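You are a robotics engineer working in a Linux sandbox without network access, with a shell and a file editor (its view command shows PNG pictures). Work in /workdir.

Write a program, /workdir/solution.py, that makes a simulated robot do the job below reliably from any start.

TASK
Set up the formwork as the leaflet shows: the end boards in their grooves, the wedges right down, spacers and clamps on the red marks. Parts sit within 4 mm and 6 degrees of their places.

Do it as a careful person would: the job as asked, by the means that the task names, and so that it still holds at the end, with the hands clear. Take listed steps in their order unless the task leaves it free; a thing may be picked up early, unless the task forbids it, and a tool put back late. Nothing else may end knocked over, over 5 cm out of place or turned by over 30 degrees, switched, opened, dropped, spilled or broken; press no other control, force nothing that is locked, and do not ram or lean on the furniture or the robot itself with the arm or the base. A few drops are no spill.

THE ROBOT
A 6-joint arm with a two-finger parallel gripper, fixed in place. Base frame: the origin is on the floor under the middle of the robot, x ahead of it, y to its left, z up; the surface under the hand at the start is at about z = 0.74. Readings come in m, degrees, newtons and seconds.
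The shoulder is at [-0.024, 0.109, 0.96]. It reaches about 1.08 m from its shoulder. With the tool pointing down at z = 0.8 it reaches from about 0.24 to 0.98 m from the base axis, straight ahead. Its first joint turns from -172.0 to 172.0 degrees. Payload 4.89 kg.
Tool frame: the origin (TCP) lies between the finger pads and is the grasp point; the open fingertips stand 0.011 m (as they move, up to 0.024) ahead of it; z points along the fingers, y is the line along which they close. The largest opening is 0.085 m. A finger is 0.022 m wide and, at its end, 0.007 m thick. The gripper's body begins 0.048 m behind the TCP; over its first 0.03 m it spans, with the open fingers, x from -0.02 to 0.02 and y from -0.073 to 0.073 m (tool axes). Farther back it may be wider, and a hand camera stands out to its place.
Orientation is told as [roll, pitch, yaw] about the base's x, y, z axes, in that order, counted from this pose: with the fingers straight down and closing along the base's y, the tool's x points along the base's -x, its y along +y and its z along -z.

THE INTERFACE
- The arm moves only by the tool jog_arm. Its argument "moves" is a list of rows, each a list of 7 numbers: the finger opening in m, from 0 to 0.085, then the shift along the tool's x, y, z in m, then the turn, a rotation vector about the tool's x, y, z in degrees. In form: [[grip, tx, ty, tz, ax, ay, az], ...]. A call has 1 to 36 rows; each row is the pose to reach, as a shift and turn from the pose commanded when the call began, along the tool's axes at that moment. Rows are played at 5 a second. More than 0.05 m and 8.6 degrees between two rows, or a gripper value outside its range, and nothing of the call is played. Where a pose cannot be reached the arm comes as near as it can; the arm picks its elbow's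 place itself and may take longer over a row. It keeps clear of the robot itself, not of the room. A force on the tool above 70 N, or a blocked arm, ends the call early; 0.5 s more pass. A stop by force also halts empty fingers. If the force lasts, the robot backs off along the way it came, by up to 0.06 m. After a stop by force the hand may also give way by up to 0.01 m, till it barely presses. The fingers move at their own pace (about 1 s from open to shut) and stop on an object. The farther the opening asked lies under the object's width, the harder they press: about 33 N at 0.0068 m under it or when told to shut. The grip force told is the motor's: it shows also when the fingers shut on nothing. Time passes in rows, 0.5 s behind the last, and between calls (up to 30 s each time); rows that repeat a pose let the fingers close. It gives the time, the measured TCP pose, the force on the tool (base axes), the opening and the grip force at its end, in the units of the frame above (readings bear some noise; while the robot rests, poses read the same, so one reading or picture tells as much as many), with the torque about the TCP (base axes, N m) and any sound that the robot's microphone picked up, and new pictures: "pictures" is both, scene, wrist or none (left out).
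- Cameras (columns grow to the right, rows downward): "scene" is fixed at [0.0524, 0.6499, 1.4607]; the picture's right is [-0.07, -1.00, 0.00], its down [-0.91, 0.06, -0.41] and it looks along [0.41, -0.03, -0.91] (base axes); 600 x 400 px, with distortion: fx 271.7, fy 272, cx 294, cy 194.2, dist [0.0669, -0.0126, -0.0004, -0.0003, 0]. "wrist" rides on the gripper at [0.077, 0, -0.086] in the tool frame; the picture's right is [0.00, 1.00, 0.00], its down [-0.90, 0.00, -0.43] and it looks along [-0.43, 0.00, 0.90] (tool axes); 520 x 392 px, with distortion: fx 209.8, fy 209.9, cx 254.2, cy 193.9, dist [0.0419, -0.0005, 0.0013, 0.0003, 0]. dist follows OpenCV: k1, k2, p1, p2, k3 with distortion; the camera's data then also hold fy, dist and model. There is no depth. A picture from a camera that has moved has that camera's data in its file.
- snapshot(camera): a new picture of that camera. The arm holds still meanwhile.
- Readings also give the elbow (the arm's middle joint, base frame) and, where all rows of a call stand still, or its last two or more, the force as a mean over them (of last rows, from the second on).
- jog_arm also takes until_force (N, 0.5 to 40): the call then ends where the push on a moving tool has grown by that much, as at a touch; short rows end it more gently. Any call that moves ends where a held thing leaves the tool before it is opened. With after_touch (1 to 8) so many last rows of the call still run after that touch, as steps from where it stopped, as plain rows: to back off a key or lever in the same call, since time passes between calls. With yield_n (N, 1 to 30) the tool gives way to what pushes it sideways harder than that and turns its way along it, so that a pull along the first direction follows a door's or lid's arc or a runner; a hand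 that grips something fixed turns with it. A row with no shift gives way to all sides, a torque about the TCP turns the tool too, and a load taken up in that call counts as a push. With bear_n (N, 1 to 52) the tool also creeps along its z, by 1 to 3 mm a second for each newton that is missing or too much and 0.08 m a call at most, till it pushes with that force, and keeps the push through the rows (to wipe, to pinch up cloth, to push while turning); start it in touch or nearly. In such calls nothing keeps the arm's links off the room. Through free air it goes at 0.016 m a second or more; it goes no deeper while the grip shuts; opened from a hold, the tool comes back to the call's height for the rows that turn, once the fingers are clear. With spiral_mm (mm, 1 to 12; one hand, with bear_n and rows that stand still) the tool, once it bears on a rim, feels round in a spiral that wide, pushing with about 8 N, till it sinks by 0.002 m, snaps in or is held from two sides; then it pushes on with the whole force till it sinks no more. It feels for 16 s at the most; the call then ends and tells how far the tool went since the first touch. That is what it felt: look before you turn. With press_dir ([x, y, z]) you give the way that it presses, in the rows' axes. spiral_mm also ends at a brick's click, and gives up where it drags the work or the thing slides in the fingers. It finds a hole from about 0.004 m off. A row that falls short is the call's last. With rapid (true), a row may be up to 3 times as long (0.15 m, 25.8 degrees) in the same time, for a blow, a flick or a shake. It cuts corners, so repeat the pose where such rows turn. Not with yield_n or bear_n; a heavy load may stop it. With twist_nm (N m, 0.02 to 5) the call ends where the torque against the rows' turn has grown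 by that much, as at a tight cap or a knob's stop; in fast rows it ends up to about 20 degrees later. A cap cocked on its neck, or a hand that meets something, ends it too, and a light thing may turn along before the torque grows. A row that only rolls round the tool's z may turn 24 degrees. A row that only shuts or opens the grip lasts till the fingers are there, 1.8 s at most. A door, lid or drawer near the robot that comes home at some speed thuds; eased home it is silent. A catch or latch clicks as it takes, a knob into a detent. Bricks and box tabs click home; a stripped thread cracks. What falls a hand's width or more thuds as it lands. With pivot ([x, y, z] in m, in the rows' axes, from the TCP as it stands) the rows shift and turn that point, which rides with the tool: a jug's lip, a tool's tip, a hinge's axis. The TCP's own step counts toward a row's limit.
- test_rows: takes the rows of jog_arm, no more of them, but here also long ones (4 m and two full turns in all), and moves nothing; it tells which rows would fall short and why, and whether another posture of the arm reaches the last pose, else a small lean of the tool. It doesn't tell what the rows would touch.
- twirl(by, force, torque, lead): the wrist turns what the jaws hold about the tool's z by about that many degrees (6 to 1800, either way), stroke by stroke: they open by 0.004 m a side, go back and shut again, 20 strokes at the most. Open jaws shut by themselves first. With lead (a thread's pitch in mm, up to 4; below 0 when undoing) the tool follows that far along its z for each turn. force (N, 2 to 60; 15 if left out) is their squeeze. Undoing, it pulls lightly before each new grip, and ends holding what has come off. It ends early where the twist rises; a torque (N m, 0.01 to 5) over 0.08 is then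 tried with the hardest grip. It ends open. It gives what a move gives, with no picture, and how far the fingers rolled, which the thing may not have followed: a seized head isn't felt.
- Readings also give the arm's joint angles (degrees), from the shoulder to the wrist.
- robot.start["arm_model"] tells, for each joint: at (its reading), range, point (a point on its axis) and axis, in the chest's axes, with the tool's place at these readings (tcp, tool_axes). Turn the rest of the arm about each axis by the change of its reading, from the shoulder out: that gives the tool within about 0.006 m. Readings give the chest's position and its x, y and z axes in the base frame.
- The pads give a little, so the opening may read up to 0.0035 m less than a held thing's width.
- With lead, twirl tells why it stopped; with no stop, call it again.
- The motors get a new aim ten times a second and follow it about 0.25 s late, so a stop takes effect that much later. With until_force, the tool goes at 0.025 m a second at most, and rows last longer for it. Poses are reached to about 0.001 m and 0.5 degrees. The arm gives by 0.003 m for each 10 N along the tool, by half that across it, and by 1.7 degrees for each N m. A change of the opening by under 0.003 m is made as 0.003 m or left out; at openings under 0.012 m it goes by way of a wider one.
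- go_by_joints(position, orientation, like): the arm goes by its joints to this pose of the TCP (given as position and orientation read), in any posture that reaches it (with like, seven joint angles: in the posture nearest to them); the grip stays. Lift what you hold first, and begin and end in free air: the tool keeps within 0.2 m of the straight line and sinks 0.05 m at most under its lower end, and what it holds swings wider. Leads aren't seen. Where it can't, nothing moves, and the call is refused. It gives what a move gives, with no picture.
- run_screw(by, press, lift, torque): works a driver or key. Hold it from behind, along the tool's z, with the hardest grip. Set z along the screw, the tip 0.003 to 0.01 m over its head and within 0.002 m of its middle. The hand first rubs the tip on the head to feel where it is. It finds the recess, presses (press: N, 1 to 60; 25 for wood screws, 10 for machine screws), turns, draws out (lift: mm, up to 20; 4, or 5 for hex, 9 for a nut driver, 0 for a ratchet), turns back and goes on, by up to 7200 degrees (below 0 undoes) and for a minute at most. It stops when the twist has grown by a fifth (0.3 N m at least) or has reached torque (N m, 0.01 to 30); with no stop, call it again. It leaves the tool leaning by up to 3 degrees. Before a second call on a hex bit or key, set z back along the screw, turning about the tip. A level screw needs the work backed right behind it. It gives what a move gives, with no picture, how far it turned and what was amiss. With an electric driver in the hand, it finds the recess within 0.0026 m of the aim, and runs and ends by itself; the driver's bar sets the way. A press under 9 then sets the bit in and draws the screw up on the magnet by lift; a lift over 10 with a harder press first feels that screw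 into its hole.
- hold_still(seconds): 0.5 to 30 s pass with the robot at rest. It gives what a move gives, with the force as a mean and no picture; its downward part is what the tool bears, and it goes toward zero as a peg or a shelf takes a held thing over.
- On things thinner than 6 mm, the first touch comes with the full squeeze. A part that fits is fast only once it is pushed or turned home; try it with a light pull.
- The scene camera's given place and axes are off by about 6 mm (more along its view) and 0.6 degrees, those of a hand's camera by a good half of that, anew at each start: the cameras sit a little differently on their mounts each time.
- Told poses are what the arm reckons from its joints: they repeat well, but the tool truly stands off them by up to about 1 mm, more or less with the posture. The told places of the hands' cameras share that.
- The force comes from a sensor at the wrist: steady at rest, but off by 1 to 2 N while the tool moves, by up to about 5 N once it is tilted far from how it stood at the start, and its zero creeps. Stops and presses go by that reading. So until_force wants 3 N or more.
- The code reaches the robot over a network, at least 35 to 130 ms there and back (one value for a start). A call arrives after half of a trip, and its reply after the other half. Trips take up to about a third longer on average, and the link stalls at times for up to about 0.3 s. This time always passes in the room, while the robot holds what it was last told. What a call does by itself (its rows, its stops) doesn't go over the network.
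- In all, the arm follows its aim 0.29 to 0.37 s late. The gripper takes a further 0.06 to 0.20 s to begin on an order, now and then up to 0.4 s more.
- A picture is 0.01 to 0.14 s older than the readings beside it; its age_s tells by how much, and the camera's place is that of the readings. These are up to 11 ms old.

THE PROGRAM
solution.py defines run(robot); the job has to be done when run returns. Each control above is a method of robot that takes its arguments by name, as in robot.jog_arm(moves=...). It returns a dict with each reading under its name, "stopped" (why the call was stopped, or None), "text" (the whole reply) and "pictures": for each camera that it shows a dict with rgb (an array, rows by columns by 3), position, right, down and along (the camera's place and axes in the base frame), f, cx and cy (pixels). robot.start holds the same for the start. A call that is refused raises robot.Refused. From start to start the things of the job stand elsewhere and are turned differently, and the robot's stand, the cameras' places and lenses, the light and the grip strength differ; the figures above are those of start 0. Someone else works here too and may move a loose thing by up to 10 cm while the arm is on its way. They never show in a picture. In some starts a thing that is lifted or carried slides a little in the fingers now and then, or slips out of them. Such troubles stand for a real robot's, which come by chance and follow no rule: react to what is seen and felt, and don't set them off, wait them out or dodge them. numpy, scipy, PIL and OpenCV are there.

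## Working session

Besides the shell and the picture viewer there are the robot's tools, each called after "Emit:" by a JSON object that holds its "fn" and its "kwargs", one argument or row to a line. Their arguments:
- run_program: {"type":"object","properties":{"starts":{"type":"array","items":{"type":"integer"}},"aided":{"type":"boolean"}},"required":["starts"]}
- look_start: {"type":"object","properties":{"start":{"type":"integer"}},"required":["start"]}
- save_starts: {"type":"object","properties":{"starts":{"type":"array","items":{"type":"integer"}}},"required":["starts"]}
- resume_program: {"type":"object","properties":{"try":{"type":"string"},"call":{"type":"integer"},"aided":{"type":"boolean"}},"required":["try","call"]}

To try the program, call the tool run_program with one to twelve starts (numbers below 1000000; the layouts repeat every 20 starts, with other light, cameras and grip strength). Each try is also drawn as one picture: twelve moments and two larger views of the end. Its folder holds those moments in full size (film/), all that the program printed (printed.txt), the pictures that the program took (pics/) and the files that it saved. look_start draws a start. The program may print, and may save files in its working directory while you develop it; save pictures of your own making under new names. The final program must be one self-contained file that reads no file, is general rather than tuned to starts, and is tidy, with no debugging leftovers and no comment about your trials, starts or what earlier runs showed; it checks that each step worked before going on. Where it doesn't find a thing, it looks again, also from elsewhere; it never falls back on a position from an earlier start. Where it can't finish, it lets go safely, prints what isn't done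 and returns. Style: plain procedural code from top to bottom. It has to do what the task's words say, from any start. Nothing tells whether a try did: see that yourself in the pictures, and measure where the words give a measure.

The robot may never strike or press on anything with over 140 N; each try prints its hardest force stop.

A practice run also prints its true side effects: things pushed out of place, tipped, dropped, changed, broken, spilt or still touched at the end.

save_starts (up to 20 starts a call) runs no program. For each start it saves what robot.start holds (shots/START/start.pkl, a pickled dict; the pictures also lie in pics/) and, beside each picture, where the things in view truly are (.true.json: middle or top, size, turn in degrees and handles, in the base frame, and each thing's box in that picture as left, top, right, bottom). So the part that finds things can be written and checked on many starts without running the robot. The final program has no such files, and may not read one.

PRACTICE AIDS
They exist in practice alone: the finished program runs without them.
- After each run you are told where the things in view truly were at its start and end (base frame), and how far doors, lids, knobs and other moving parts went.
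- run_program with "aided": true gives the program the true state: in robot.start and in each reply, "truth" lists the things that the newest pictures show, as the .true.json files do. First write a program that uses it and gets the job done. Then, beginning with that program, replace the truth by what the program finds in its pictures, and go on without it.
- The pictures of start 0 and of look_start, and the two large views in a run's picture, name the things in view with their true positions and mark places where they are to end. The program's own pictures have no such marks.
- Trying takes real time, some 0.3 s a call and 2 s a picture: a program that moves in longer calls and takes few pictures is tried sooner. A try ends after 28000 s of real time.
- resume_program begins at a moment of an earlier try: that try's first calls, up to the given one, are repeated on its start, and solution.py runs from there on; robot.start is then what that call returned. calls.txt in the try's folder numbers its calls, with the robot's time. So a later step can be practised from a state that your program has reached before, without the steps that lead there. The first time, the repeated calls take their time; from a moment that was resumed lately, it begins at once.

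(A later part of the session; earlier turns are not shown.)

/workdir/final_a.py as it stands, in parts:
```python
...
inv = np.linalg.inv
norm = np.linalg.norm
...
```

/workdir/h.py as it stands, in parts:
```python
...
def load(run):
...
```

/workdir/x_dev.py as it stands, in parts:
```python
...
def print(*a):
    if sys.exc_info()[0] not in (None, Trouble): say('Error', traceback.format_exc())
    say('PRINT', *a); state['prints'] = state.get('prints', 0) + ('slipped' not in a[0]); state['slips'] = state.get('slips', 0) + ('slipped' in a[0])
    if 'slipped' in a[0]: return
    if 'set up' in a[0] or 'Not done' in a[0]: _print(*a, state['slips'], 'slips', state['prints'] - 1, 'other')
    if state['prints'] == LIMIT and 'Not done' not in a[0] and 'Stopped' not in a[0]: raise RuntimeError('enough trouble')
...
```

Emit:
{"fn": "run_program", "kwargs": {
  "starts": [100,101,102,103,104,105,106,107,108,109]
}}

```text
start 100: the program ran to its end; ended at 774 s after 330 calls; force stops 0; side effects: none; picture: runs/030_start100/film.png
truly, at the start (base frame, m): side board middle [0.273, 0.756, 0.775], turned 45.0 degrees; end board middle [0.61, 0.39, 0.775], turned 23.0 degrees; oak wedge middle [0.669, 0.561, 0.782], turned 147.0 degrees; bar spacer middle [0.455, 0.18, 0.753], turned 57.0 degrees; reinforcing bar middle [0.149, 0.889, 0.757], turned -52.0 degrees; duct pipe middle [0.554, 0.341, 0.775], turned 18.0 degrees; form clamp middle [0.687, 0.277, 0.761], turned -42.0 degrees; side board middle [0.344, 0.895, 0.775], turned 48.0 degrees; end board middle [0.645, 0.45, 0.775], turned 47.0 degrees; oak wedge middle [0.878, 0.571, 0.782], turned -133.0 degrees; bar spacer middle [0.469, 0.353, 0.753], turned -40.0 degrees;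 reinforcing bar middle [0.174, 0.856, 0.757], turned -52.0 degrees; duct pipe middle [0.738, 0.143, 0.775], turned 109.0 degrees; form clamp middle [0.741, 0.269, 0.761], turned -48.0 degrees
truly, at the end (base frame, m): side board middle [0.475, 0.631, 0.796], turned -45.0 degrees; end board middle [0.342, 0.675, 0.796], turned -45.0 degrees; oak wedge middle [0.401, 0.503, 0.804], turned 135.0 degrees; bar spacer middle [0.493, 0.526, 0.774], turned 45.0 degrees; reinforcing bar middle [0.415, 0.57, 0.783], turned 45.0 degrees; duct pipe middle [0.407, 0.612, 0.796], turned 36.0 degrees; form clamp middle [0.371, 0.647, 0.824], turned -45.0 degrees; side board middle [0.387, 0.543, 0.796], turned 135.0 degrees; end board middle [0.519, 0.498, 0.796], turned 135.0 degrees; oak wedge middle [0.346, 0.557, 0.804], turned -45.0 degrees; bar spacer middle [0.371, 0.648, 0.774], turned 45.0 degrees; reinforcing bar middle [0.449, 0.605, 0.783], turned 45.0 degrees; duct pipe middle [0.456, 0.562, 0.796], turned 156.0 degrees; form clamp middle [0.491, 0.527, 0.824], turned -45.0 degrees; leaflet middle [0.663, 0.779, 0.873], turned -42.0 degrees; bar rack middle [0.162, 0.873, 0.75], turned -52.0 degrees
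The formwork is set up.

start 101: the program ran to its end; ended at 698 s after 310 calls; force stops 0; side effects: none; picture: runs/030_start101/film.png
truly, at the start (base frame, m): side board middle [0.599, 0.136, 0.775], turned 169.0 degrees; end board middle [0.551, -0.335, 0.775], turned 3.0 degrees; oak wedge middle [0.747, -0.252, 0.782], turned 30.0 degrees; bar spacer middle [0.367, -0.351, 0.753], turned -39.0 degrees; reinforcing bar middle [0.54, 0.362, 0.757], turned -75.0 degrees; duct pipe middle [0.811, -0.287, 0.775], turned 147.0 degrees; form clamp middle [0.63, -0.473, 0.761], turned -83.0 degrees; side board middle [0.641, 0.229, 0.775], turned 3.0 degrees; end board middle [0.68, -0.333, 0.775], turned -6.0 degrees; oak wedge middle [0.788, -0.431, 0.788], turned -95.0 degrees; bar spacer middle [0.491, -0.296, 0.753], turned -66.0 degrees; reinforcing bar middle [0.55, 0.322, 0.757], turned -75.0 degrees; duct pipe middle [0.422, -0.509, 0.775], turned -42.0 degrees; form clamp middle [0.663, -0.569, 0.761], turned -86.0 degrees
truly, at the end (base frame, m): side board middle [0.557, -0.089, 0.796], turned 90.0 degrees; end board middle [0.62, -0.214, 0.796], turned 90.0 degrees; oak wedge middle [0.539, -0.128, 0.804], turned 90.0 degrees; bar spacer middle [0.619, -0.175, 0.774], turned 0.0 degrees; reinforcing bar middle [0.595, -0.09, 0.783], turned 180.0 degrees; duct pipe middle [0.62, -0.124, 0.796], turned 150.0 degrees; form clamp middle [0.619, -0.005, 0.824], turned -90.0 degrees; side board middle [0.682, -0.09, 0.796], turned -90.0 degrees; end board middle [0.619, 0.036, 0.796], turned 90.0 degrees; oak wedge middle [0.539, -0.052, 0.804], turned -90.0 degrees; bar spacer middle [0.62, -0.004, 0.774], turned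 0.0 degrees; reinforcing bar middle [0.645, -0.09, 0.783], turned 180.0 degrees; duct pipe middle [0.62, -0.055, 0.796], turned 18.0 degrees; form clamp middle [0.619, -0.175, 0.824], turned -90.0 degrees; leaflet middle [0.944, 0.038, 0.873], turned -84.0 degrees; wedge stand middle [0.791, -0.397, 0.758], turned -95.0 degrees
The formwork is set up.

start 102: the program ran to its end; ended at 974 s after 423 calls; force stops 0; side effects: none; picture: runs/030_start102/film.png
truly, at the start (base frame, m): side board middle [0.245, 0.725, 0.775], turned -132.0 degrees; end board middle [0.678, 0.395, 0.775], turned 48.0 degrees; oak wedge middle [0.622, 0.62, 0.782], turned -165.0 degrees; bar spacer middle [0.486, 0.282, 0.753], turned 177.0 degrees; reinforcing bar middle [0.061, 0.831, 0.757], turned -20.0 degrees; duct pipe middle [0.816, 0.549, 0.775], turned 17.0 degrees; form clamp middle [0.608, 0.295, 0.761], turned -47.0 degrees; side board middle [0.245, 0.846, 0.775], turned 47.0 degrees; end board middle [0.697, 0.434, 0.775], turned 54.0 degrees; oak wedge middle [0.769, 0.456, 0.788], turned -50.0 degrees; bar spacer middle [0.566, 0.377, 0.753], turned -5.0 degrees; reinforcing bar middle [0.099, 0.818, 0.757], turned -20.0 degrees; duct pipe middle [0.77, 0.307, 0.775], turned 125.0 degrees; form clamp middle [0.717, 0.153, 0.761], turned -5.0 degrees
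truly, at the end (base frame, m): side board middle [0.475, 0.631, 0.796], turned -45.0 degrees; end board middle [0.342, 0.675, 0.796], turned 135.0 degrees; oak wedge middle [0.347, 0.556, 0.804], turned 135.0 degrees; bar spacer middle [0.492, 0.525, 0.774], turned -135.0 degrees; reinforcing bar middle [0.413, 0.569, 0.783], turned 45.0 degrees; duct pipe middle [0.407, 0.612, 0.796], turned 28.0 degrees; form clamp middle [0.491, 0.527, 0.824], turned -45.0 degrees; side board middle [0.387, 0.543, 0.796], turned 135.0 degrees; end board middle [0.519, 0.498, 0.796], turned 135.0 degrees; oak wedge middle [0.401, 0.503, 0.804], turned -45.0 degrees; bar spacer middle [0.37, 0.647, 0.774], turned 45.0 degrees; reinforcing bar middle [0.448, 0.604, 0.783], turned 45.0 degrees; duct pipe middle [0.456, 0.562, 0.796], turned 150.0 degrees; form clamp middle [0.371, 0.647, 0.824], turned -45.0 degrees; leaflet middle [0.609, 0.831, 0.873], turned -43.0 degrees; wedge stand middle [0.747, 0.482, 0.758], turned -50.0 degrees
side board: the part does not go in
spacer: the fingers did not close on the part
The formwork is set up.

start 103: the program ran to its end; ended at 1096 s after 434 calls; force stops 0; side effects: none; picture: runs/030_start103/film.png
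truly, at the start (base frame, m): side board middle [0.336, 0.698, 0.775], turned -132.0 degrees; end board middle [0.703, 0.32, 0.775], turned 47.0 degrees; oak wedge middle [0.832, 0.436, 0.788], turned -21.0 degrees; bar spacer middle [0.626, 0.158, 0.753], turned 128.0 degrees; reinforcing bar middle [0.228, 0.812, 0.757], turned -61.0 degrees; duct pipe middle [0.765, 0.487, 0.775], turned 77.0 degrees; form clamp middle [0.767, 0.224, 0.761], turned -46.0 degrees; side board middle [0.308, 0.746, 0.775], turned 45.0 degrees; end board middle [0.76, 0.36, 0.775], turned 62.0 degrees; oak wedge middle [0.895, 0.411, 0.788], turned -21.0 degrees; bar spacer middle [0.647, 0.311, 0.753], turned 134.0 degrees; reinforcing bar middle [0.247, 0.776, 0.757], turned -61.0 degrees; duct pipe middle [0.858, 0.192, 0.775], turned -14.0 degrees; form clamp middle [0.791, 0.084, 0.761], turned -48.0 degrees
truly, at the end (base frame, m): side board middle [0.457, 0.473, 0.796], turned 135.0 degrees; end board middle [0.413, 0.605, 0.796], turned 135.0 degrees; oak wedge middle [0.472, 0.432, 0.804], turned 135.0 degrees; bar spacer middle [0.563, 0.455, 0.774], turned -135.0 degrees; reinforcing bar middle [0.484, 0.499, 0.783], turned -135.0 degrees; duct pipe middle [0.527, 0.491, 0.796], turned 85.0 degrees; form clamp middle [0.562, 0.456, 0.824], turned -45.0 degrees; side board middle [0.546, 0.561, 0.796], turned -45.0 degrees; end board middle [0.59, 0.428, 0.796], turned 135.0 degrees; oak wedge middle [0.418, 0.486, 0.804], turned 135.0 degrees; bar spacer middle [0.441, 0.577, 0.774], turned -135.0 degrees; reinforcing bar middle [0.519, 0.533, 0.783], turned -135.0 degrees; duct pipe middle [0.478, 0.541, 0.796], turned 34.0 degrees; form clamp middle [0.442,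 0.576, 0.824], turned -45.0 degrees; leaflet middle [0.736, 0.766, 0.873], turned -43.0 degrees; bar rack middle [0.237, 0.795, 0.75], turned -61.0 degrees
end board: the part slipped out of the fingers
spacer: the fingers did not close on the part
bar: the part slipped out of the fingers
The formwork is set up.

start 104: the program ran to its end; ended at 824 s after 347 calls; force stops 0; side effects: none; picture: runs/030_start104/film.png
truly, at the start (base frame, m): side board middle [0.686, 0.375, 0.775], turned 176.0 degrees; end board middle [0.648, -0.135, 0.775], turned 7.0 degrees; oak wedge middle [0.861, -0.168, 0.782], turned -66.0 degrees; bar spacer middle [0.434, -0.141, 0.753], turned -139.0 degrees; reinforcing bar middle [0.555, 0.608, 0.757], turned -87.0 degrees; duct pipe middle [0.64, -0.353, 0.775], turned -173.0 degrees; form clamp middle [0.673, -0.25, 0.761], turned -91.0 degrees; side board middle [0.664, 0.459, 0.775], turned 5.0 degrees; end board middle [0.735, -0.123, 0.775], turned -9.0 degrees; oak wedge middle [0.799, -0.15, 0.788], turned -89.0 degrees; bar spacer middle [0.593, -0.077, 0.753], turned 103.0 degrees; reinforcing bar middle [0.557, 0.567, 0.757], turned -87.0 degrees; duct pipe middle [0.861, -0.23, 0.775], turned 173.0 degrees; form clamp middle [0.595, -0.299, 0.761], turned -88.0 degrees; wedge stand middle [0.798, -0.116, 0.758], turned -89.0 degrees
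truly, at the end (base frame, m): side board middle [0.682, 0.16, 0.796], turned -90.0 degrees; end board middle [0.62, 0.035, 0.796], turned 90.0 degrees; oak wedge middle [0.539, 0.198, 0.804], turned -90.0 degrees; bar spacer middle [0.619, 0.246, 0.774], turned -180.0 degrees; reinforcing bar middle [0.594, 0.16, 0.783], turned 1.0 degrees; duct pipe middle [0.62, 0.125, 0.796], turned -132.0 degrees; form clamp middle [0.62, 0.245, 0.824], turned -90.0 degrees; side board middle [0.558, 0.159, 0.796], turned 90.0 degrees; end board middle [0.619, 0.285, 0.796], turned 90.0 degrees; oak wedge middle [0.539, 0.122, 0.804], turned -90.0 degrees; bar spacer middle [0.62, 0.077, 0.774], turned -180.0 degrees; reinforcing bar middle [0.644, 0.16, 0.783], turned 0.0 degrees; duct pipe middle [0.62, 0.195, 0.796], turned -164.0 degrees; form clamp middle [0.62, 0.075, 0.824], turned -90.0 degrees; leaflet middle [0.96, 0.158, 0.873], turned -87.0 degrees; wedge stand middle [0.798, -0.116, 0.758], turned -89.0 degrees
bar: the part slipped out of the fingers
The formwork is set up.

start 105: the program ran to its end; ended at 781 s after 333 calls; force stops 0; side effects: none; picture: runs/030_start105/film.png
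truly, at the start (base frame, m): side board middle [0.253, 0.564, 0.775], turned -130.0 degrees; end board middle [0.681, 0.318, 0.775], turned 35.0 degrees; oak wedge middle [0.668, 0.462, 0.782], turned -147.0 degrees; bar spacer middle [0.472, 0.15, 0.753], turned 149.0 degrees; reinforcing bar middle [0.1, 0.746, 0.757], turned -23.0 degrees; duct pipe middle [0.903, 0.268, 0.775], turned -93.0 degrees; form clamp middle [0.733, 0.137, 0.761], turned 152.0 degrees; side board middle [0.288, 0.729, 0.775], turned 57.0 degrees; end board middle [0.732, 0.345, 0.775], turned 51.0 degrees; oak wedge middle [0.82, 0.339, 0.788], turned -43.0 degrees; bar spacer middle [0.67, 0.237, 0.753], turned -68.0 degrees; reinforcing bar middle [0.138, 0.73, 0.757], turned -23.0 degrees; duct pipe middle [0.826, 0.25, 0.775], turned -135.0 degrees; form clamp middle [0.805, 0.065, 0.761], turned -67.0 degrees
truly, at the end (base frame, m): side board middle [0.422, 0.437, 0.796], turned 135.0 degrees; end board middle [0.377, 0.569, 0.796], turned 135.0 degrees; oak wedge middle [0.383, 0.45, 0.804], turned -45.0 degrees; bar spacer middle [0.527, 0.42, 0.774], turned -135.0 degrees; reinforcing bar middle [0.449, 0.463, 0.783], turned -135.0 degrees; duct pipe middle [0.442, 0.505, 0.796], turned -61.0 degrees; form clamp middle [0.407, 0.541, 0.824], turned 135.0 degrees; side board middle [0.511, 0.525, 0.796], turned -45.0 degrees; end board middle [0.555, 0.392, 0.796], turned 135.0 degrees; oak wedge middle [0.437, 0.396, 0.804], turned -45.0 degrees; bar spacer middle [0.406, 0.541, 0.774], turned 45.0 degrees; reinforcing bar middle [0.484, 0.498, 0.783], turned -135.0 degrees; duct pipe middle [0.491, 0.456, 0.796], turned -110.0 degrees; form clamp middle [0.527, 0.42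, 0.824], turned -45.0 degrees; leaflet middle [0.744, 0.632, 0.873], turned -45.0 degrees; wedge stand middle [0.795, 0.362, 0.758], turned -43.0 degrees
The formwork is set up.

start 106: the program ran to its end; ended at 790 s after 354 calls; force stops 0; side effects: none; picture: runs/030_start106/film.png
truly, at the start (base frame, m): side board middle [0.397, 0.658, 0.775], turned 53.0 degrees; end board middle [0.731, 0.309, 0.775], turned 43.0 degrees; oak wedge middle [0.674, 0.545, 0.782], turned -17.0 degrees; bar spacer middle [0.656, 0.179, 0.753], turned -31.0 degrees; reinforcing bar middle [0.245, 0.828, 0.757], turned -34.0 degrees; duct pipe middle [0.474, 0.186, 0.775], turned -10.0 degrees; form clamp middle [0.782, 0.17, 0.761], turned -33.0 degrees; side board middle [0.349, 0.743, 0.775], turned 46.0 degrees; end board middle [0.83, 0.324, 0.775], turned 57.0 degrees; oak wedge middle [0.914, 0.35, 0.788], turned -41.0 degrees; bar spacer middle [0.678, 0.246, 0.753], turned -60.0 degrees; reinforcing bar middle [0.279, 0.805, 0.757], turned -34.0 degrees; duct pipe middle [0.953, 0.239, 0.775], turned -114.0 degrees; form clamp middle [0.813, 0.077, 0.761], turned -46.0 degrees
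truly, at the end (base frame, m): side board middle [0.581, 0.524, 0.796], turned -45.0 degrees; end board middle [0.448, 0.568, 0.796], turned 135.0 degrees; oak wedge middle [0.507, 0.397, 0.804], turned -45.0 degrees; bar spacer middle [0.597, 0.419, 0.774], turned 45.0 degrees; reinforcing bar middle [0.519, 0.463, 0.783], turned -135.0 degrees; duct pipe middle [0.562, 0.456, 0.796], turned 14.0 degrees; form clamp middle [0.477, 0.54, 0.824], turned -45.0 degrees; side board middle [0.493, 0.436, 0.796], turned 135.0 degrees; end board middle [0.625, 0.392, 0.796], turned 135.0 degrees; oak wedge middle [0.453, 0.451, 0.804], turned 135.0 degrees; bar spacer middle [0.475, 0.542, 0.774], turned 45.0 degrees; reinforcing bar middle [0.554, 0.498, 0.783], turned -135.0 degrees; duct pipe middle [0.512, 0.506, 0.796], turned -99.0 degrees; form clamp middle [0.598, 0.42, 0.824], turned -45.0 degrees; leaflet middle [0.777, 0.681, 0.873], turned -40.0 degrees; bar rack middle [0.263, 0.816, 0.75], turned -35.0 degrees
bar: the part slipped out of the fingers
The formwork is set up.

start 107: the program ran to its end; ended at 696 s after 312 calls; force stops 0; side effects: none; picture: runs/030_start107/film.png
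truly, at the start (base frame, m): side board middle [0.274, 0.717, 0.775], turned -133.0 degrees; end board middle [0.664, 0.388, 0.775], turned 36.0 degrees; oak wedge middle [0.682, 0.629, 0.782], turned 30.0 degrees; bar spacer middle [0.439, 0.296, 0.753], turned 79.0 degrees; reinforcing bar middle [0.14, 0.858, 0.757], turned -29.0 degrees; duct pipe middle [0.563, 0.311, 0.775], turned 160.0 degrees; form clamp middle [0.875, 0.365, 0.761], turned -63.0 degrees; side board middle [0.405, 0.774, 0.775], turned 43.0 degrees; end board middle [0.754, 0.422, 0.775], turned 36.0 degrees; oak wedge middle [0.834, 0.447, 0.788], turned -43.0 degrees; bar spacer middle [0.7, 0.278, 0.753], turned -139.0 degrees; reinforcing bar middle [0.176, 0.838, 0.757], turned -29.0 degrees; duct pipe middle [0.914, 0.487, 0.775], turned -22.0 degrees; form clamp middle [0.669, 0.16, 0.761], turned -37.0 degrees
truly, at the end (base frame, m): side board middle [0.458, 0.543, 0.796], turned 135.0 degrees; end board middle [0.413, 0.675, 0.796], turned 135.0 degrees; oak wedge middle [0.472, 0.503, 0.804], turned 135.0 degrees; bar spacer middle [0.441, 0.648, 0.774], turned 45.0 degrees; reinforcing bar middle [0.485, 0.569, 0.783], turned -135.0 degrees; duct pipe middle [0.526, 0.562, 0.796], turned -176.0 degrees; form clamp middle [0.562, 0.527, 0.824], turned -45.0 degrees; side board middle [0.546, 0.631, 0.796], turned -45.0 degrees; end board middle [0.59, 0.498, 0.796], turned 135.0 degrees; oak wedge middle [0.418, 0.556, 0.804], turned 135.0 degrees; bar spacer middle [0.563, 0.526, 0.774], turned -135.0 degrees; reinforcing bar middle [0.52, 0.604, 0.783], turned -135.0 degrees; duct pipe middle [0.477, 0.611, 0.796], turned -12.0 degrees; form clamp middle [0.442, 0.647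, 0.824], turned -45.0 degrees; leaflet middle [0.772, 0.738, 0.873], turned -44.0 degrees; wedge stand middle [0.809, 0.471, 0.758], turned -43.0 degrees
The formwork is set up.

start 108: the program ran to its end; ended at 875 s after 382 calls; force stops 0; side effects: none; picture: runs/030_start108/film.png
truly, at the start (base frame, m): side board middle [0.39, 0.708, 0.775], turned -143.0 degrees; end board middle [0.699, 0.263, 0.775], turned 57.0 degrees; oak wedge middle [0.78, 0.421, 0.788], turned -44.0 degrees; bar spacer middle [0.43, 0.25, 0.753], turned 55.0 degrees; reinforcing bar middle [0.301, 0.926, 0.757], turned -57.0 degrees; duct pipe middle [0.659, 0.586, 0.775], turned 175.0 degrees; form clamp middle [0.847, 0.301, 0.761], turned -51.0 degrees; side board middle [0.351, 0.767, 0.775], turned 48.0 degrees; end board middle [0.738, 0.349, 0.775], turned 34.0 degrees; oak wedge middle [0.828, 0.374, 0.788], turned -44.0 degrees; bar spacer middle [0.588, 0.201, 0.753], turned -18.0 degrees; reinforcing bar middle [0.323, 0.891, 0.757], turned -57.0 degrees; duct pipe middle [0.718, 0.525, 0.775], turned -157.0 degrees; form clamp middle [0.645, 0.081, 0.761], turned -48.0 degrees
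truly, at the end (base frame, m): side board middle [0.546, 0.56, 0.796], turned -45.0 degrees; end board middle [0.59, 0.427, 0.796], turned 135.0 degrees; oak wedge middle [0.472, 0.432, 0.804], turned -45.0 degrees; bar spacer middle [0.443, 0.575, 0.774], turned 45.0 degrees; reinforcing bar middle [0.485, 0.498, 0.783], turned -135.0 degrees; duct pipe middle [0.477, 0.541, 0.796], turned -180.0 degrees; form clamp middle [0.562, 0.456, 0.824], turned -45.0 degrees; side board middle [0.458, 0.472, 0.796], turned 135.0 degrees; end board middle [0.413, 0.604, 0.796], turned 135.0 degrees; oak wedge middle [0.418, 0.486, 0.804], turned -45.0 degrees; bar spacer middle [0.564, 0.455, 0.774], turned 45.0 degrees; reinforcing bar middle [0.52, 0.534, 0.783], turned -135.0 degrees; duct pipe middle [0.527, 0.492, 0.796], turned -158.0 degrees; form clamp middle [0.442, 0.576, 0.824], turned -45.0 degrees; leaflet middle [0.763, 0.74, 0.873], turned -43.0 degrees; wedge stand middle [0.804, 0.398, 0.758], turned -44.0 degrees
side board: the part does not go in
The formwork is set up.

start 109: the program ran to its end; ended at 817 s after 344 calls; force stops 0; side effects: none; picture: runs/030_start109/film.png
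truly, at the start (base frame, m): side board middle [0.208, 0.758, 0.775], turned -134.0 degrees; end board middle [0.64, 0.506, 0.775], turned 52.0 degrees; oak wedge middle [0.651, 0.594, 0.782], turned -155.0 degrees; bar spacer middle [0.362, 0.363, 0.753], turned -138.0 degrees; reinforcing bar middle [0.186, 0.987, 0.757], turned -53.0 degrees; duct pipe middle [0.553, 0.209, 0.775], turned -157.0 degrees; form clamp middle [0.761, 0.436, 0.761], turned -54.0 degrees; side board middle [0.248, 0.878, 0.775], turned 38.0 degrees; end board middle [0.697, 0.512, 0.775], turned 47.0 degrees; oak wedge middle [0.767, 0.535, 0.788], turned -45.0 degrees; bar spacer middle [0.591, 0.453, 0.753], turned -25.0 degrees; reinforcing bar middle [0.211, 0.954, 0.757], turned -53.0 degrees; duct pipe middle [0.591, 0.321, 0.775], turned -41.0 degrees; form clamp middle [0.715, 0.205, 0.761], turned -34.0 degrees
truly, at the end (base frame, m): side board middle [0.475, 0.702, 0.796], turned -45.0 degrees; end board middle [0.52, 0.569, 0.796], turned 135.0 degrees; oak wedge middle [0.401, 0.573, 0.804], turned 135.0 degrees; bar spacer middle [0.49, 0.598, 0.774], turned -135.0 degrees; reinforcing bar middle [0.413, 0.639, 0.783], turned 45.0 degrees; duct pipe middle [0.406, 0.682, 0.796], turned -102.0 degrees; form clamp middle [0.492, 0.597, 0.824], turned -45.0 degrees; side board middle [0.387, 0.613, 0.796], turned 135.0 degrees; end board middle [0.342, 0.746, 0.796], turned 135.0 degrees; oak wedge middle [0.348, 0.627, 0.804], turned -45.0 degrees; bar spacer middle [0.372, 0.716, 0.774], turned 45.0 degrees; reinforcing bar middle [0.448, 0.674, 0.783], turned 45.0 degrees; duct pipe middle [0.456, 0.633, 0.796], turned -18.0 degrees; form clamp middle [0.371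, 0.718, 0.824], turned -45.0 degrees; leaflet middle [0.713, 0.854, 0.873], turned -41.0 degrees; bar rack middle [0.199, 0.97, 0.75], turned -53.0 degrees
spacer: the part slipped out of the fingers
The formwork is set up.
```

```bash
cd /workdir; ls runs/030_start102; cat runs/030_start102/printed.txt; python - <<'E'
import pickle
p=pickle.load(open('plates.pkl','rb'))
for n in range(20): print(n,p[n])
E
```

```text
calls.txt
film
film.png
pics
printed.txt
solution.py
side board: the part does not go in
spacer: the fingers did not close on the part
The formwork is set up.
0 (0.77, [436.0, 585.0, 741.0], np.float64(-45.7))
1 (0.75, [619.0, -84.0, 745.0], np.float64(-89.8))
2 (0.8, [432.0, 583.0, 741.0], np.float64(-45.0))
3 (0.75, [511.0, 514.0, 744.0], np.float64(-45.3))
4 (0.77, [611.0, 157.0, 744.0], np.float64(-90.0))
5 (0.81, [460.0, 480.0, 753.0], np.float64(-45.0))
6 (0.76, [540.0, 479.0, 738.0], np.float64(-45.1))
7 (0.74, [494.0, 588.0, 739.0], np.float64(-45.3))
8 (0.77, [497.0, 520.0, 739.0], np.float64(-45.4))
9 (0.77, [433.0, 654.0, 744.0], np.float64(-45.0))
10 (0.73, [621.0, 110.0, 731.0], np.float64(-89.8))
11 (0.75, [620.0, 3.0, 742.0], np.float64(-90.3))
12 (0.83, [507.0, 515.0, 746.0], np.float64(-44.5))
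13 (0.75, [610.0, 59.0, 738.0], np.float64(-89.7))
14 (0.76, [463.0, 483.0, 743.0], np.float64(-44.7))
15 (0.8, [616.0, 65.0, 739.0], np.float64(-90.0))
16 (0.77, [625.0, 109.0, 735.0], np.float64(-90.1))
17 (0.81, [431.0, 519.0, 734.0], np.float64(-45.2))
18 (0.81, [626.0, 167.0, 744.0], np.float64(-89.8))
19 (0.72, [616.0, 118.0, 742.0], np.float64(-89.8))
```

View /workdir/runs/030_start102/film.png

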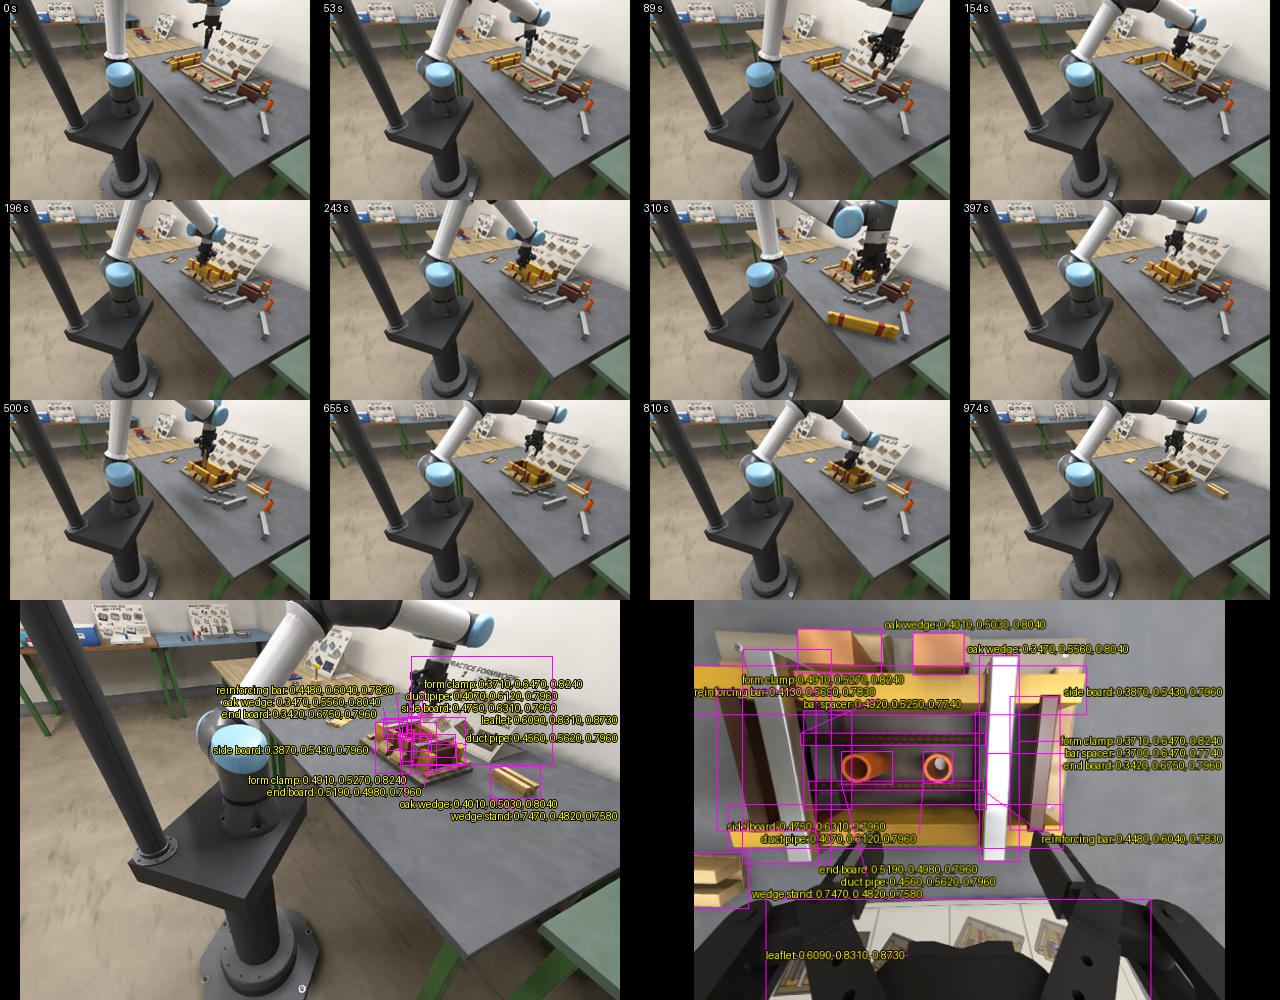

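```bash
cd /workdir && cat > chk.py <<'E'
import glob,pickle,os,sys,numpy as np
if not os.path.exists('plate_ref.pkl'):
    R={}
    for f in glob.glob('runs/0{}_*/log.pkl'.format('[12][0-9]')):
        n=int(f.split('start')[1].split('/')[0])%20
        if len(R.get(n,[]))<4:
            p=pickle.load(open(f,'rb'))['plate']
            if isinstance(p,dict) and p.get('pose') is not None: R.setdefault(n,[]).append([*p['pose'][:2,3],np.degrees(np.arctan2(p['pose'][1,0],p['pose'][0,0]))])
    pickle.dump({n:np.median(v,0) for n,v in R.items()},open('plate_ref.pkl','wb'))
REF=pickle.load(open('plate_ref.pkl','rb'))
K=['side','end','wedge','spacer','bar','pipe','clamp']*2
HOME=dict(side=(0,62.4,796,0),end=(125,0,796,0),wedge=(38,-81,804,0),spacer=(85,0,774,90),bar=(0,25,783,90),pipe=(35,0,796,None),clamp=(85,0,824,0))
for line in open(sys.argv[1]):
    s,rest=line.split(':'); x0,y0,a=REF[int(s)%20]; c,sn=np.cos(np.radians(a)),np.sin(np.radians(a)); worst=(0,''); wt=0; seen=set()
    for k,part in zip(K,rest.split(';')):
        x,y,z,t=map(float,part.split()); u,v=(x-x0)*c+(y-y0)*sn,-(x-x0)*sn+(y-y0)*c; hu,hv,hz,ht=HOME[k]
        d=np.linalg.norm([abs(u)-hu,(v if k=='wedge' else abs(v))-hv,z-hz]); worst=max(worst,(d,k)); seen.add((k,np.sign(u if hu else v)))
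        if ht is not None: wt=max(wt,abs((t-a-ht+90)%180-90))
    print(s,'places filled',len(seen),'worst %.1f mm (%s)'%worst,'worst turn %.1f'%wt)
E
cat > e030.txt <<'E'
100: 475 631 796 -45; 342 675 796 -45; 401 503 804 135; 493 526 774 45; 415 570 783 45; 407 612 796 36; 371 647 824 -45; 387 543 796 135; 519 498 796 135; 346 557 804 -45; 371 648 774 45; 449 605 783 45; 456 562 796 156; 491 527 824 -45
101: 557 -89 796 90; 620 -214 796 90; 539 -128 804 90; 619 -175 774 0; 595 -90 783 180; 620 -124 796 150; 619 -5 824 -90; 682 -90 796 -90; 619 36 796 90; 539 -52 804 -90; 620 -4 774 0; 645 -90 783 180; 620 -55 796 18; 619 -175 824 -90
102: 475 631 796 -45; 342 675 796 135; 347 556 804 135; 492 525 774 -135; 413 569 783 45; 407 612 796 28; 491 527 824 -45; 387 543 796 135; 519 498 796 135; 401 503 804 -45; 370 647 774 45; 448 604 783 45; 456 562 796 150; 371 647 824 -45
103: 457 473 796 135; 413 605 796 135; 472 432 804 135; 563 455 774 -135; 484 499 783 -135; 527 491 796 85; 562 456 824 -45; 546 561 796 -45; 590 428 796 135; 418 486 804 135; 441 577 774 -135; 519 533 783 -135; 478 541 796 34; 442 576 824 -45
104: 682 160 796 -90; 620 35 796 90; 539 198 804 -90; 619 246 774 -180; 594 160 783 1; 620 125 796 -132; 620 245 824 -90; 558 159 796 90; 619 285 796 90; 539 122 804 -90; 620 77 774 -180; 644 160 783 0; 620 195 796 -164; 620 75 824 -90
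105: 422 437 796 135; 377 569 796 135; 383 450 804 -45; 527 420 774 -135; 449 463 783 -135; 442 505 796 -61; 407 541 824 135; 511 525 796 -45; 555 392 796 135; 437 396 804 -45; 406 541 774 45; 484 498 783 -135; 491 456 796 -110; 527 420 824 -45
106: 581 524 796 -45; 448 568 796 135; 507 397 804 -45; 597 419 774 45; 519 463 783 -135; 562 456 796 14; 477 540 824 -45; 493 436 796 135; 625 392 796 135; 453 451 804 135; 475 542 774 45; 554 498 783 -135; 512 506 796 -99; 598 420 824 -45
107: 458 543 796 135; 413 675 796 135; 472 503 804 135; 441 648 774 45; 485 569 783 -135; 526 562 796 -176; 562 527 824 -45; 546 631 796 -45; 590 498 796 135; 418 556 804 135; 563 526 774 -135; 520 604 783 -135; 477 611 796 -12; 442 647 824 -45
108: 546 560 796 -45; 590 427 796 135; 472 432 804 -45; 443 575 774 45; 485 498 783 -135; 477 541 796 -180; 562 456 824 -45; 458 472 796 135; 413 604 796 135; 418 486 804 -45; 564 455 774 45; 520 534 783 -135; 527 492 796 -158; 442 576 824 -45
109: 475 702 796 -45; 520 569 796 135; 401 573 804 135; 490 598 774 -135; 413 639 783 45; 406 682 796 -102; 492 597 824 -45; 387 613 796 135; 342 746 796 135; 348 627 804 -45; 372 716 774 45; 448 674 783 45; 456 633 796 -18; 371 718 824 -45
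E
python chk.py e030.txt
```

```text
100 places filled 14 worst 1.7 mm (spacer) worst turn 0.0
101 places filled 14 worst 1.6 mm (spacer) worst turn 0.0
102 places filled 14 worst 2.2 mm (spacer) worst turn 0.0
103 places filled 14 worst 1.8 mm (side) worst turn 0.1
104 places filled 14 worst 1.9 mm (side) worst turn 1.0
105 places filled 14 worst 1.2 mm (end) worst turn 0.1
106 places filled 14 worst 2.9 mm (spacer) worst turn 0.0
107 places filled 14 worst 1.7 mm (spacer) worst turn 0.0
108 places filled 14 worst 2.6 mm (spacer) worst turn 0.0
109 places filled 14 worst 1.8 mm (spacer) worst turn 0.0
```

```bash
cd /workdir && cat > q7.py <<'E'
import glob,pickle,re,numpy as np,sys
np.set_printoptions(precision=1,suppress=True,linewidth=170)
from scipy.spatial.transform import Rotation
REF=pickle.load(open('plate_ref.pkl','rb'))
rows=[]
for run in sorted(glob.glob('runs/02[3578]_*')):
    D=pickle.load(open(run+'/log.pkl','rb')); n=int(run.split('start')[1])%20; x0,y0,a=REF[n]; c,s=np.cos(np.radians(a)),np.sin(np.radians(a)); P=D['plate']['pose']
    L=D['log']
    for i in range(len(L)-1):
        h=L[i]['held']
        if h and h['thing']['kind']=='spacer' and not L[i+1]['held'] and L[i+1]['truth']:
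            T=np.linalg.inv(P)@L[i]['tool']@h['pose']
            if abs(abs(T[0,3])-85)>8 or abs(T[1,3])>5: continue
            side=np.sign(T[0,3]); lean=np.degrees(np.arccos(abs(T[2,2]))); tool=np.linalg.inv(P)@L[i]['tool']
            for t in L[i+1]['truth']:
                if t['name']=='bar spacer':
                    x,y,z=np.array(t['centre'])*1000; u,v=(x-x0)*c+(y-y0)*s,-(x-x0)*s+(y-y0)*c
                    if abs(u-side*85)<10 and abs(v)<10: rows.append((side,lean,u*side-85,v,(t['yaw']-a)%180-90,abs(h['pose'][0,3]))); 
R=np.array(rows); print(len(R))
for lean in range(0,26,3):
    m=abs(R[:,1]-lean)<1.5
    if m.any(): print(lean,m.sum(),'du mean %.2f sd %.2f'%(R[m,2].mean(),R[m,2].std()),'dv %.2f %.2f'%(R[m,3].mean(),R[m,3].std()),np.sort(R[m,2]))
E
python q7.py; grep -c . runs/030_start102/calls.txt; ls runs/030_start102/pics | head -5; ls runs/030_start102/pics | wc -l
```

```text
64
18 63 du mean 0.81 sd 1.54 dv -0.26 0.52 [-2.8 -2.8 -2.8 -2.1 -2.  -1.9 -1.9 -1.8 -1.7 -1.6 -1.1 -0.8 -0.4 -0.2  0.1  0.3  0.5  0.6  0.6  0.7  0.8  0.9  0.9  0.9  1.   1.   1.1  1.1  1.1  1.1  1.2  1.3  1.3
  1.3  1.3  1.3  1.4  1.4  1.4  1.4  1.5  1.6  1.6  1.6  1.6  1.7  1.7  1.7  1.7  1.8  1.8  1.9  1.9  2.   2.1  2.3  2.3  2.4  2.7  2.7  2.8  3.4  3.8]
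21 1 du mean 0.55 sd 0.00 dv 1.16 0.00 [0.6]
423
000_scene.json
000_scene.png
000_wrist.json
000_wrist.png
003_wrist.json
242
```

```bash
cd /workdir && for s in 102 103; do awk '/snapshot/{printf "%s(%d) ", $1, $2}' runs/030_start$s/calls.txt; echo; echo; done
```

```text
2(15) 4(32) 6(35) 8(40) 10(45) 13(56) 15(69) 17(76) 19(78) 21(81) 23(85) 25(88) 27(91) 29(94) 31(96) 33(99) 35(101) 37(138) 44(153) 46(156) 54(172) 56(174) 58(177) 65(193) 67(195) 75(206) 83(218) 89(226) 95(234) 109(269) 111(277) 113(281) 115(283) 117(286) 119(309) 121(317) 123(321) 125(323) 127(327) 129(351) 131(353) 133(359) 140(376) 142(378) 150(395) 152(397) 154(403) 161(418) 163(420) 169(435) 171(437) 173(443) 180(459) 182(461) 188(477) 190(479) 192(485) 199(499) 201(501) 207(514) 209(517) 211(522) 218(536) 220(538) 229(555) 231(557) 233(563) 241(579) 243(583) 245(588) 247(593) 249(600) 251(617) 253(622) 255(627) 257(632) 259(638) 261(653) 263(655) 265(660) 272(675) 274(677) 280(692) 282(694) 284(699) 291(714) 293(716) 301(735) 303(737) 305(744) 312(760) 314(762) 320(776) 322(778) 324(784) 331(800) 333(802) 341(818) 343(820) 345(826) 352(841) 354(843) 362(856) 364(858) 366(863) 373(879) 375(881) 381(892) 383(894) 385(899) 392(913) 394(916) 401(930) 403(932) 405(939) 412(955) 414(957) 421(972) 423(974) 

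2(16) 4(19) 6(25) 8(30) 11(42) 13(55) 15(61) 17(64) 19(66) 21(70) 23(74) 25(77) 27(80) 29(82) 31(85) 33(88) 35(125) 37(130) 39(135) 41(140) 43(146) 45(159) 47(164) 49(169) 51(174) 53(181) 55(192) 62(208) 64(211) 70(225) 72(227) 74(231) 81(248) 83(251) 91(268) 93(270) 95(275) 105(294) 107(299) 109(304) 111(309) 113(316) 115(335) 117(340) 119(345) 121(350) 123(357) 125(373) 127(376) 129(381) 136(397) 138(399) 145(416) 147(418) 149(424) 156(440) 158(443) 166(463) 168(465) 170(474) 178(494) 180(497) 186(510) 188(513) 191(523) 199(544) 201(546) 209(563) 211(565) 213(572) 220(590) 222(592) 228(608) 230(610) 232(617) 240(632) 242(637) 244(642) 246(647) 248(654) 250(671) 252(676) 254(681) 256(686) 258(693) 260(707) 262(709) 264(715) 271(732) 273(735) 280(752) 282(755) 284(762) 294(781) 296(786) 298(791) 300(796) 302(802) 304(815) 306(820) 308(825) 310(830) 312(837) 314(849) 316(851) 318(859) 325(875) 327(877) 333(892) 335(894) 337(900) 344(917) 346(919) 352(932) 354(935) 356(939) 363(954) 365(956) 371(967) 373(969) 375(976) 382(992) 384(995) 390(1006) 392(1008) 394(1014) 401(1029) 403(1032) 411(1048) 413(1051) 415(1058) 422(1074) 424(1077) 432(1093) 434(1096) 
```

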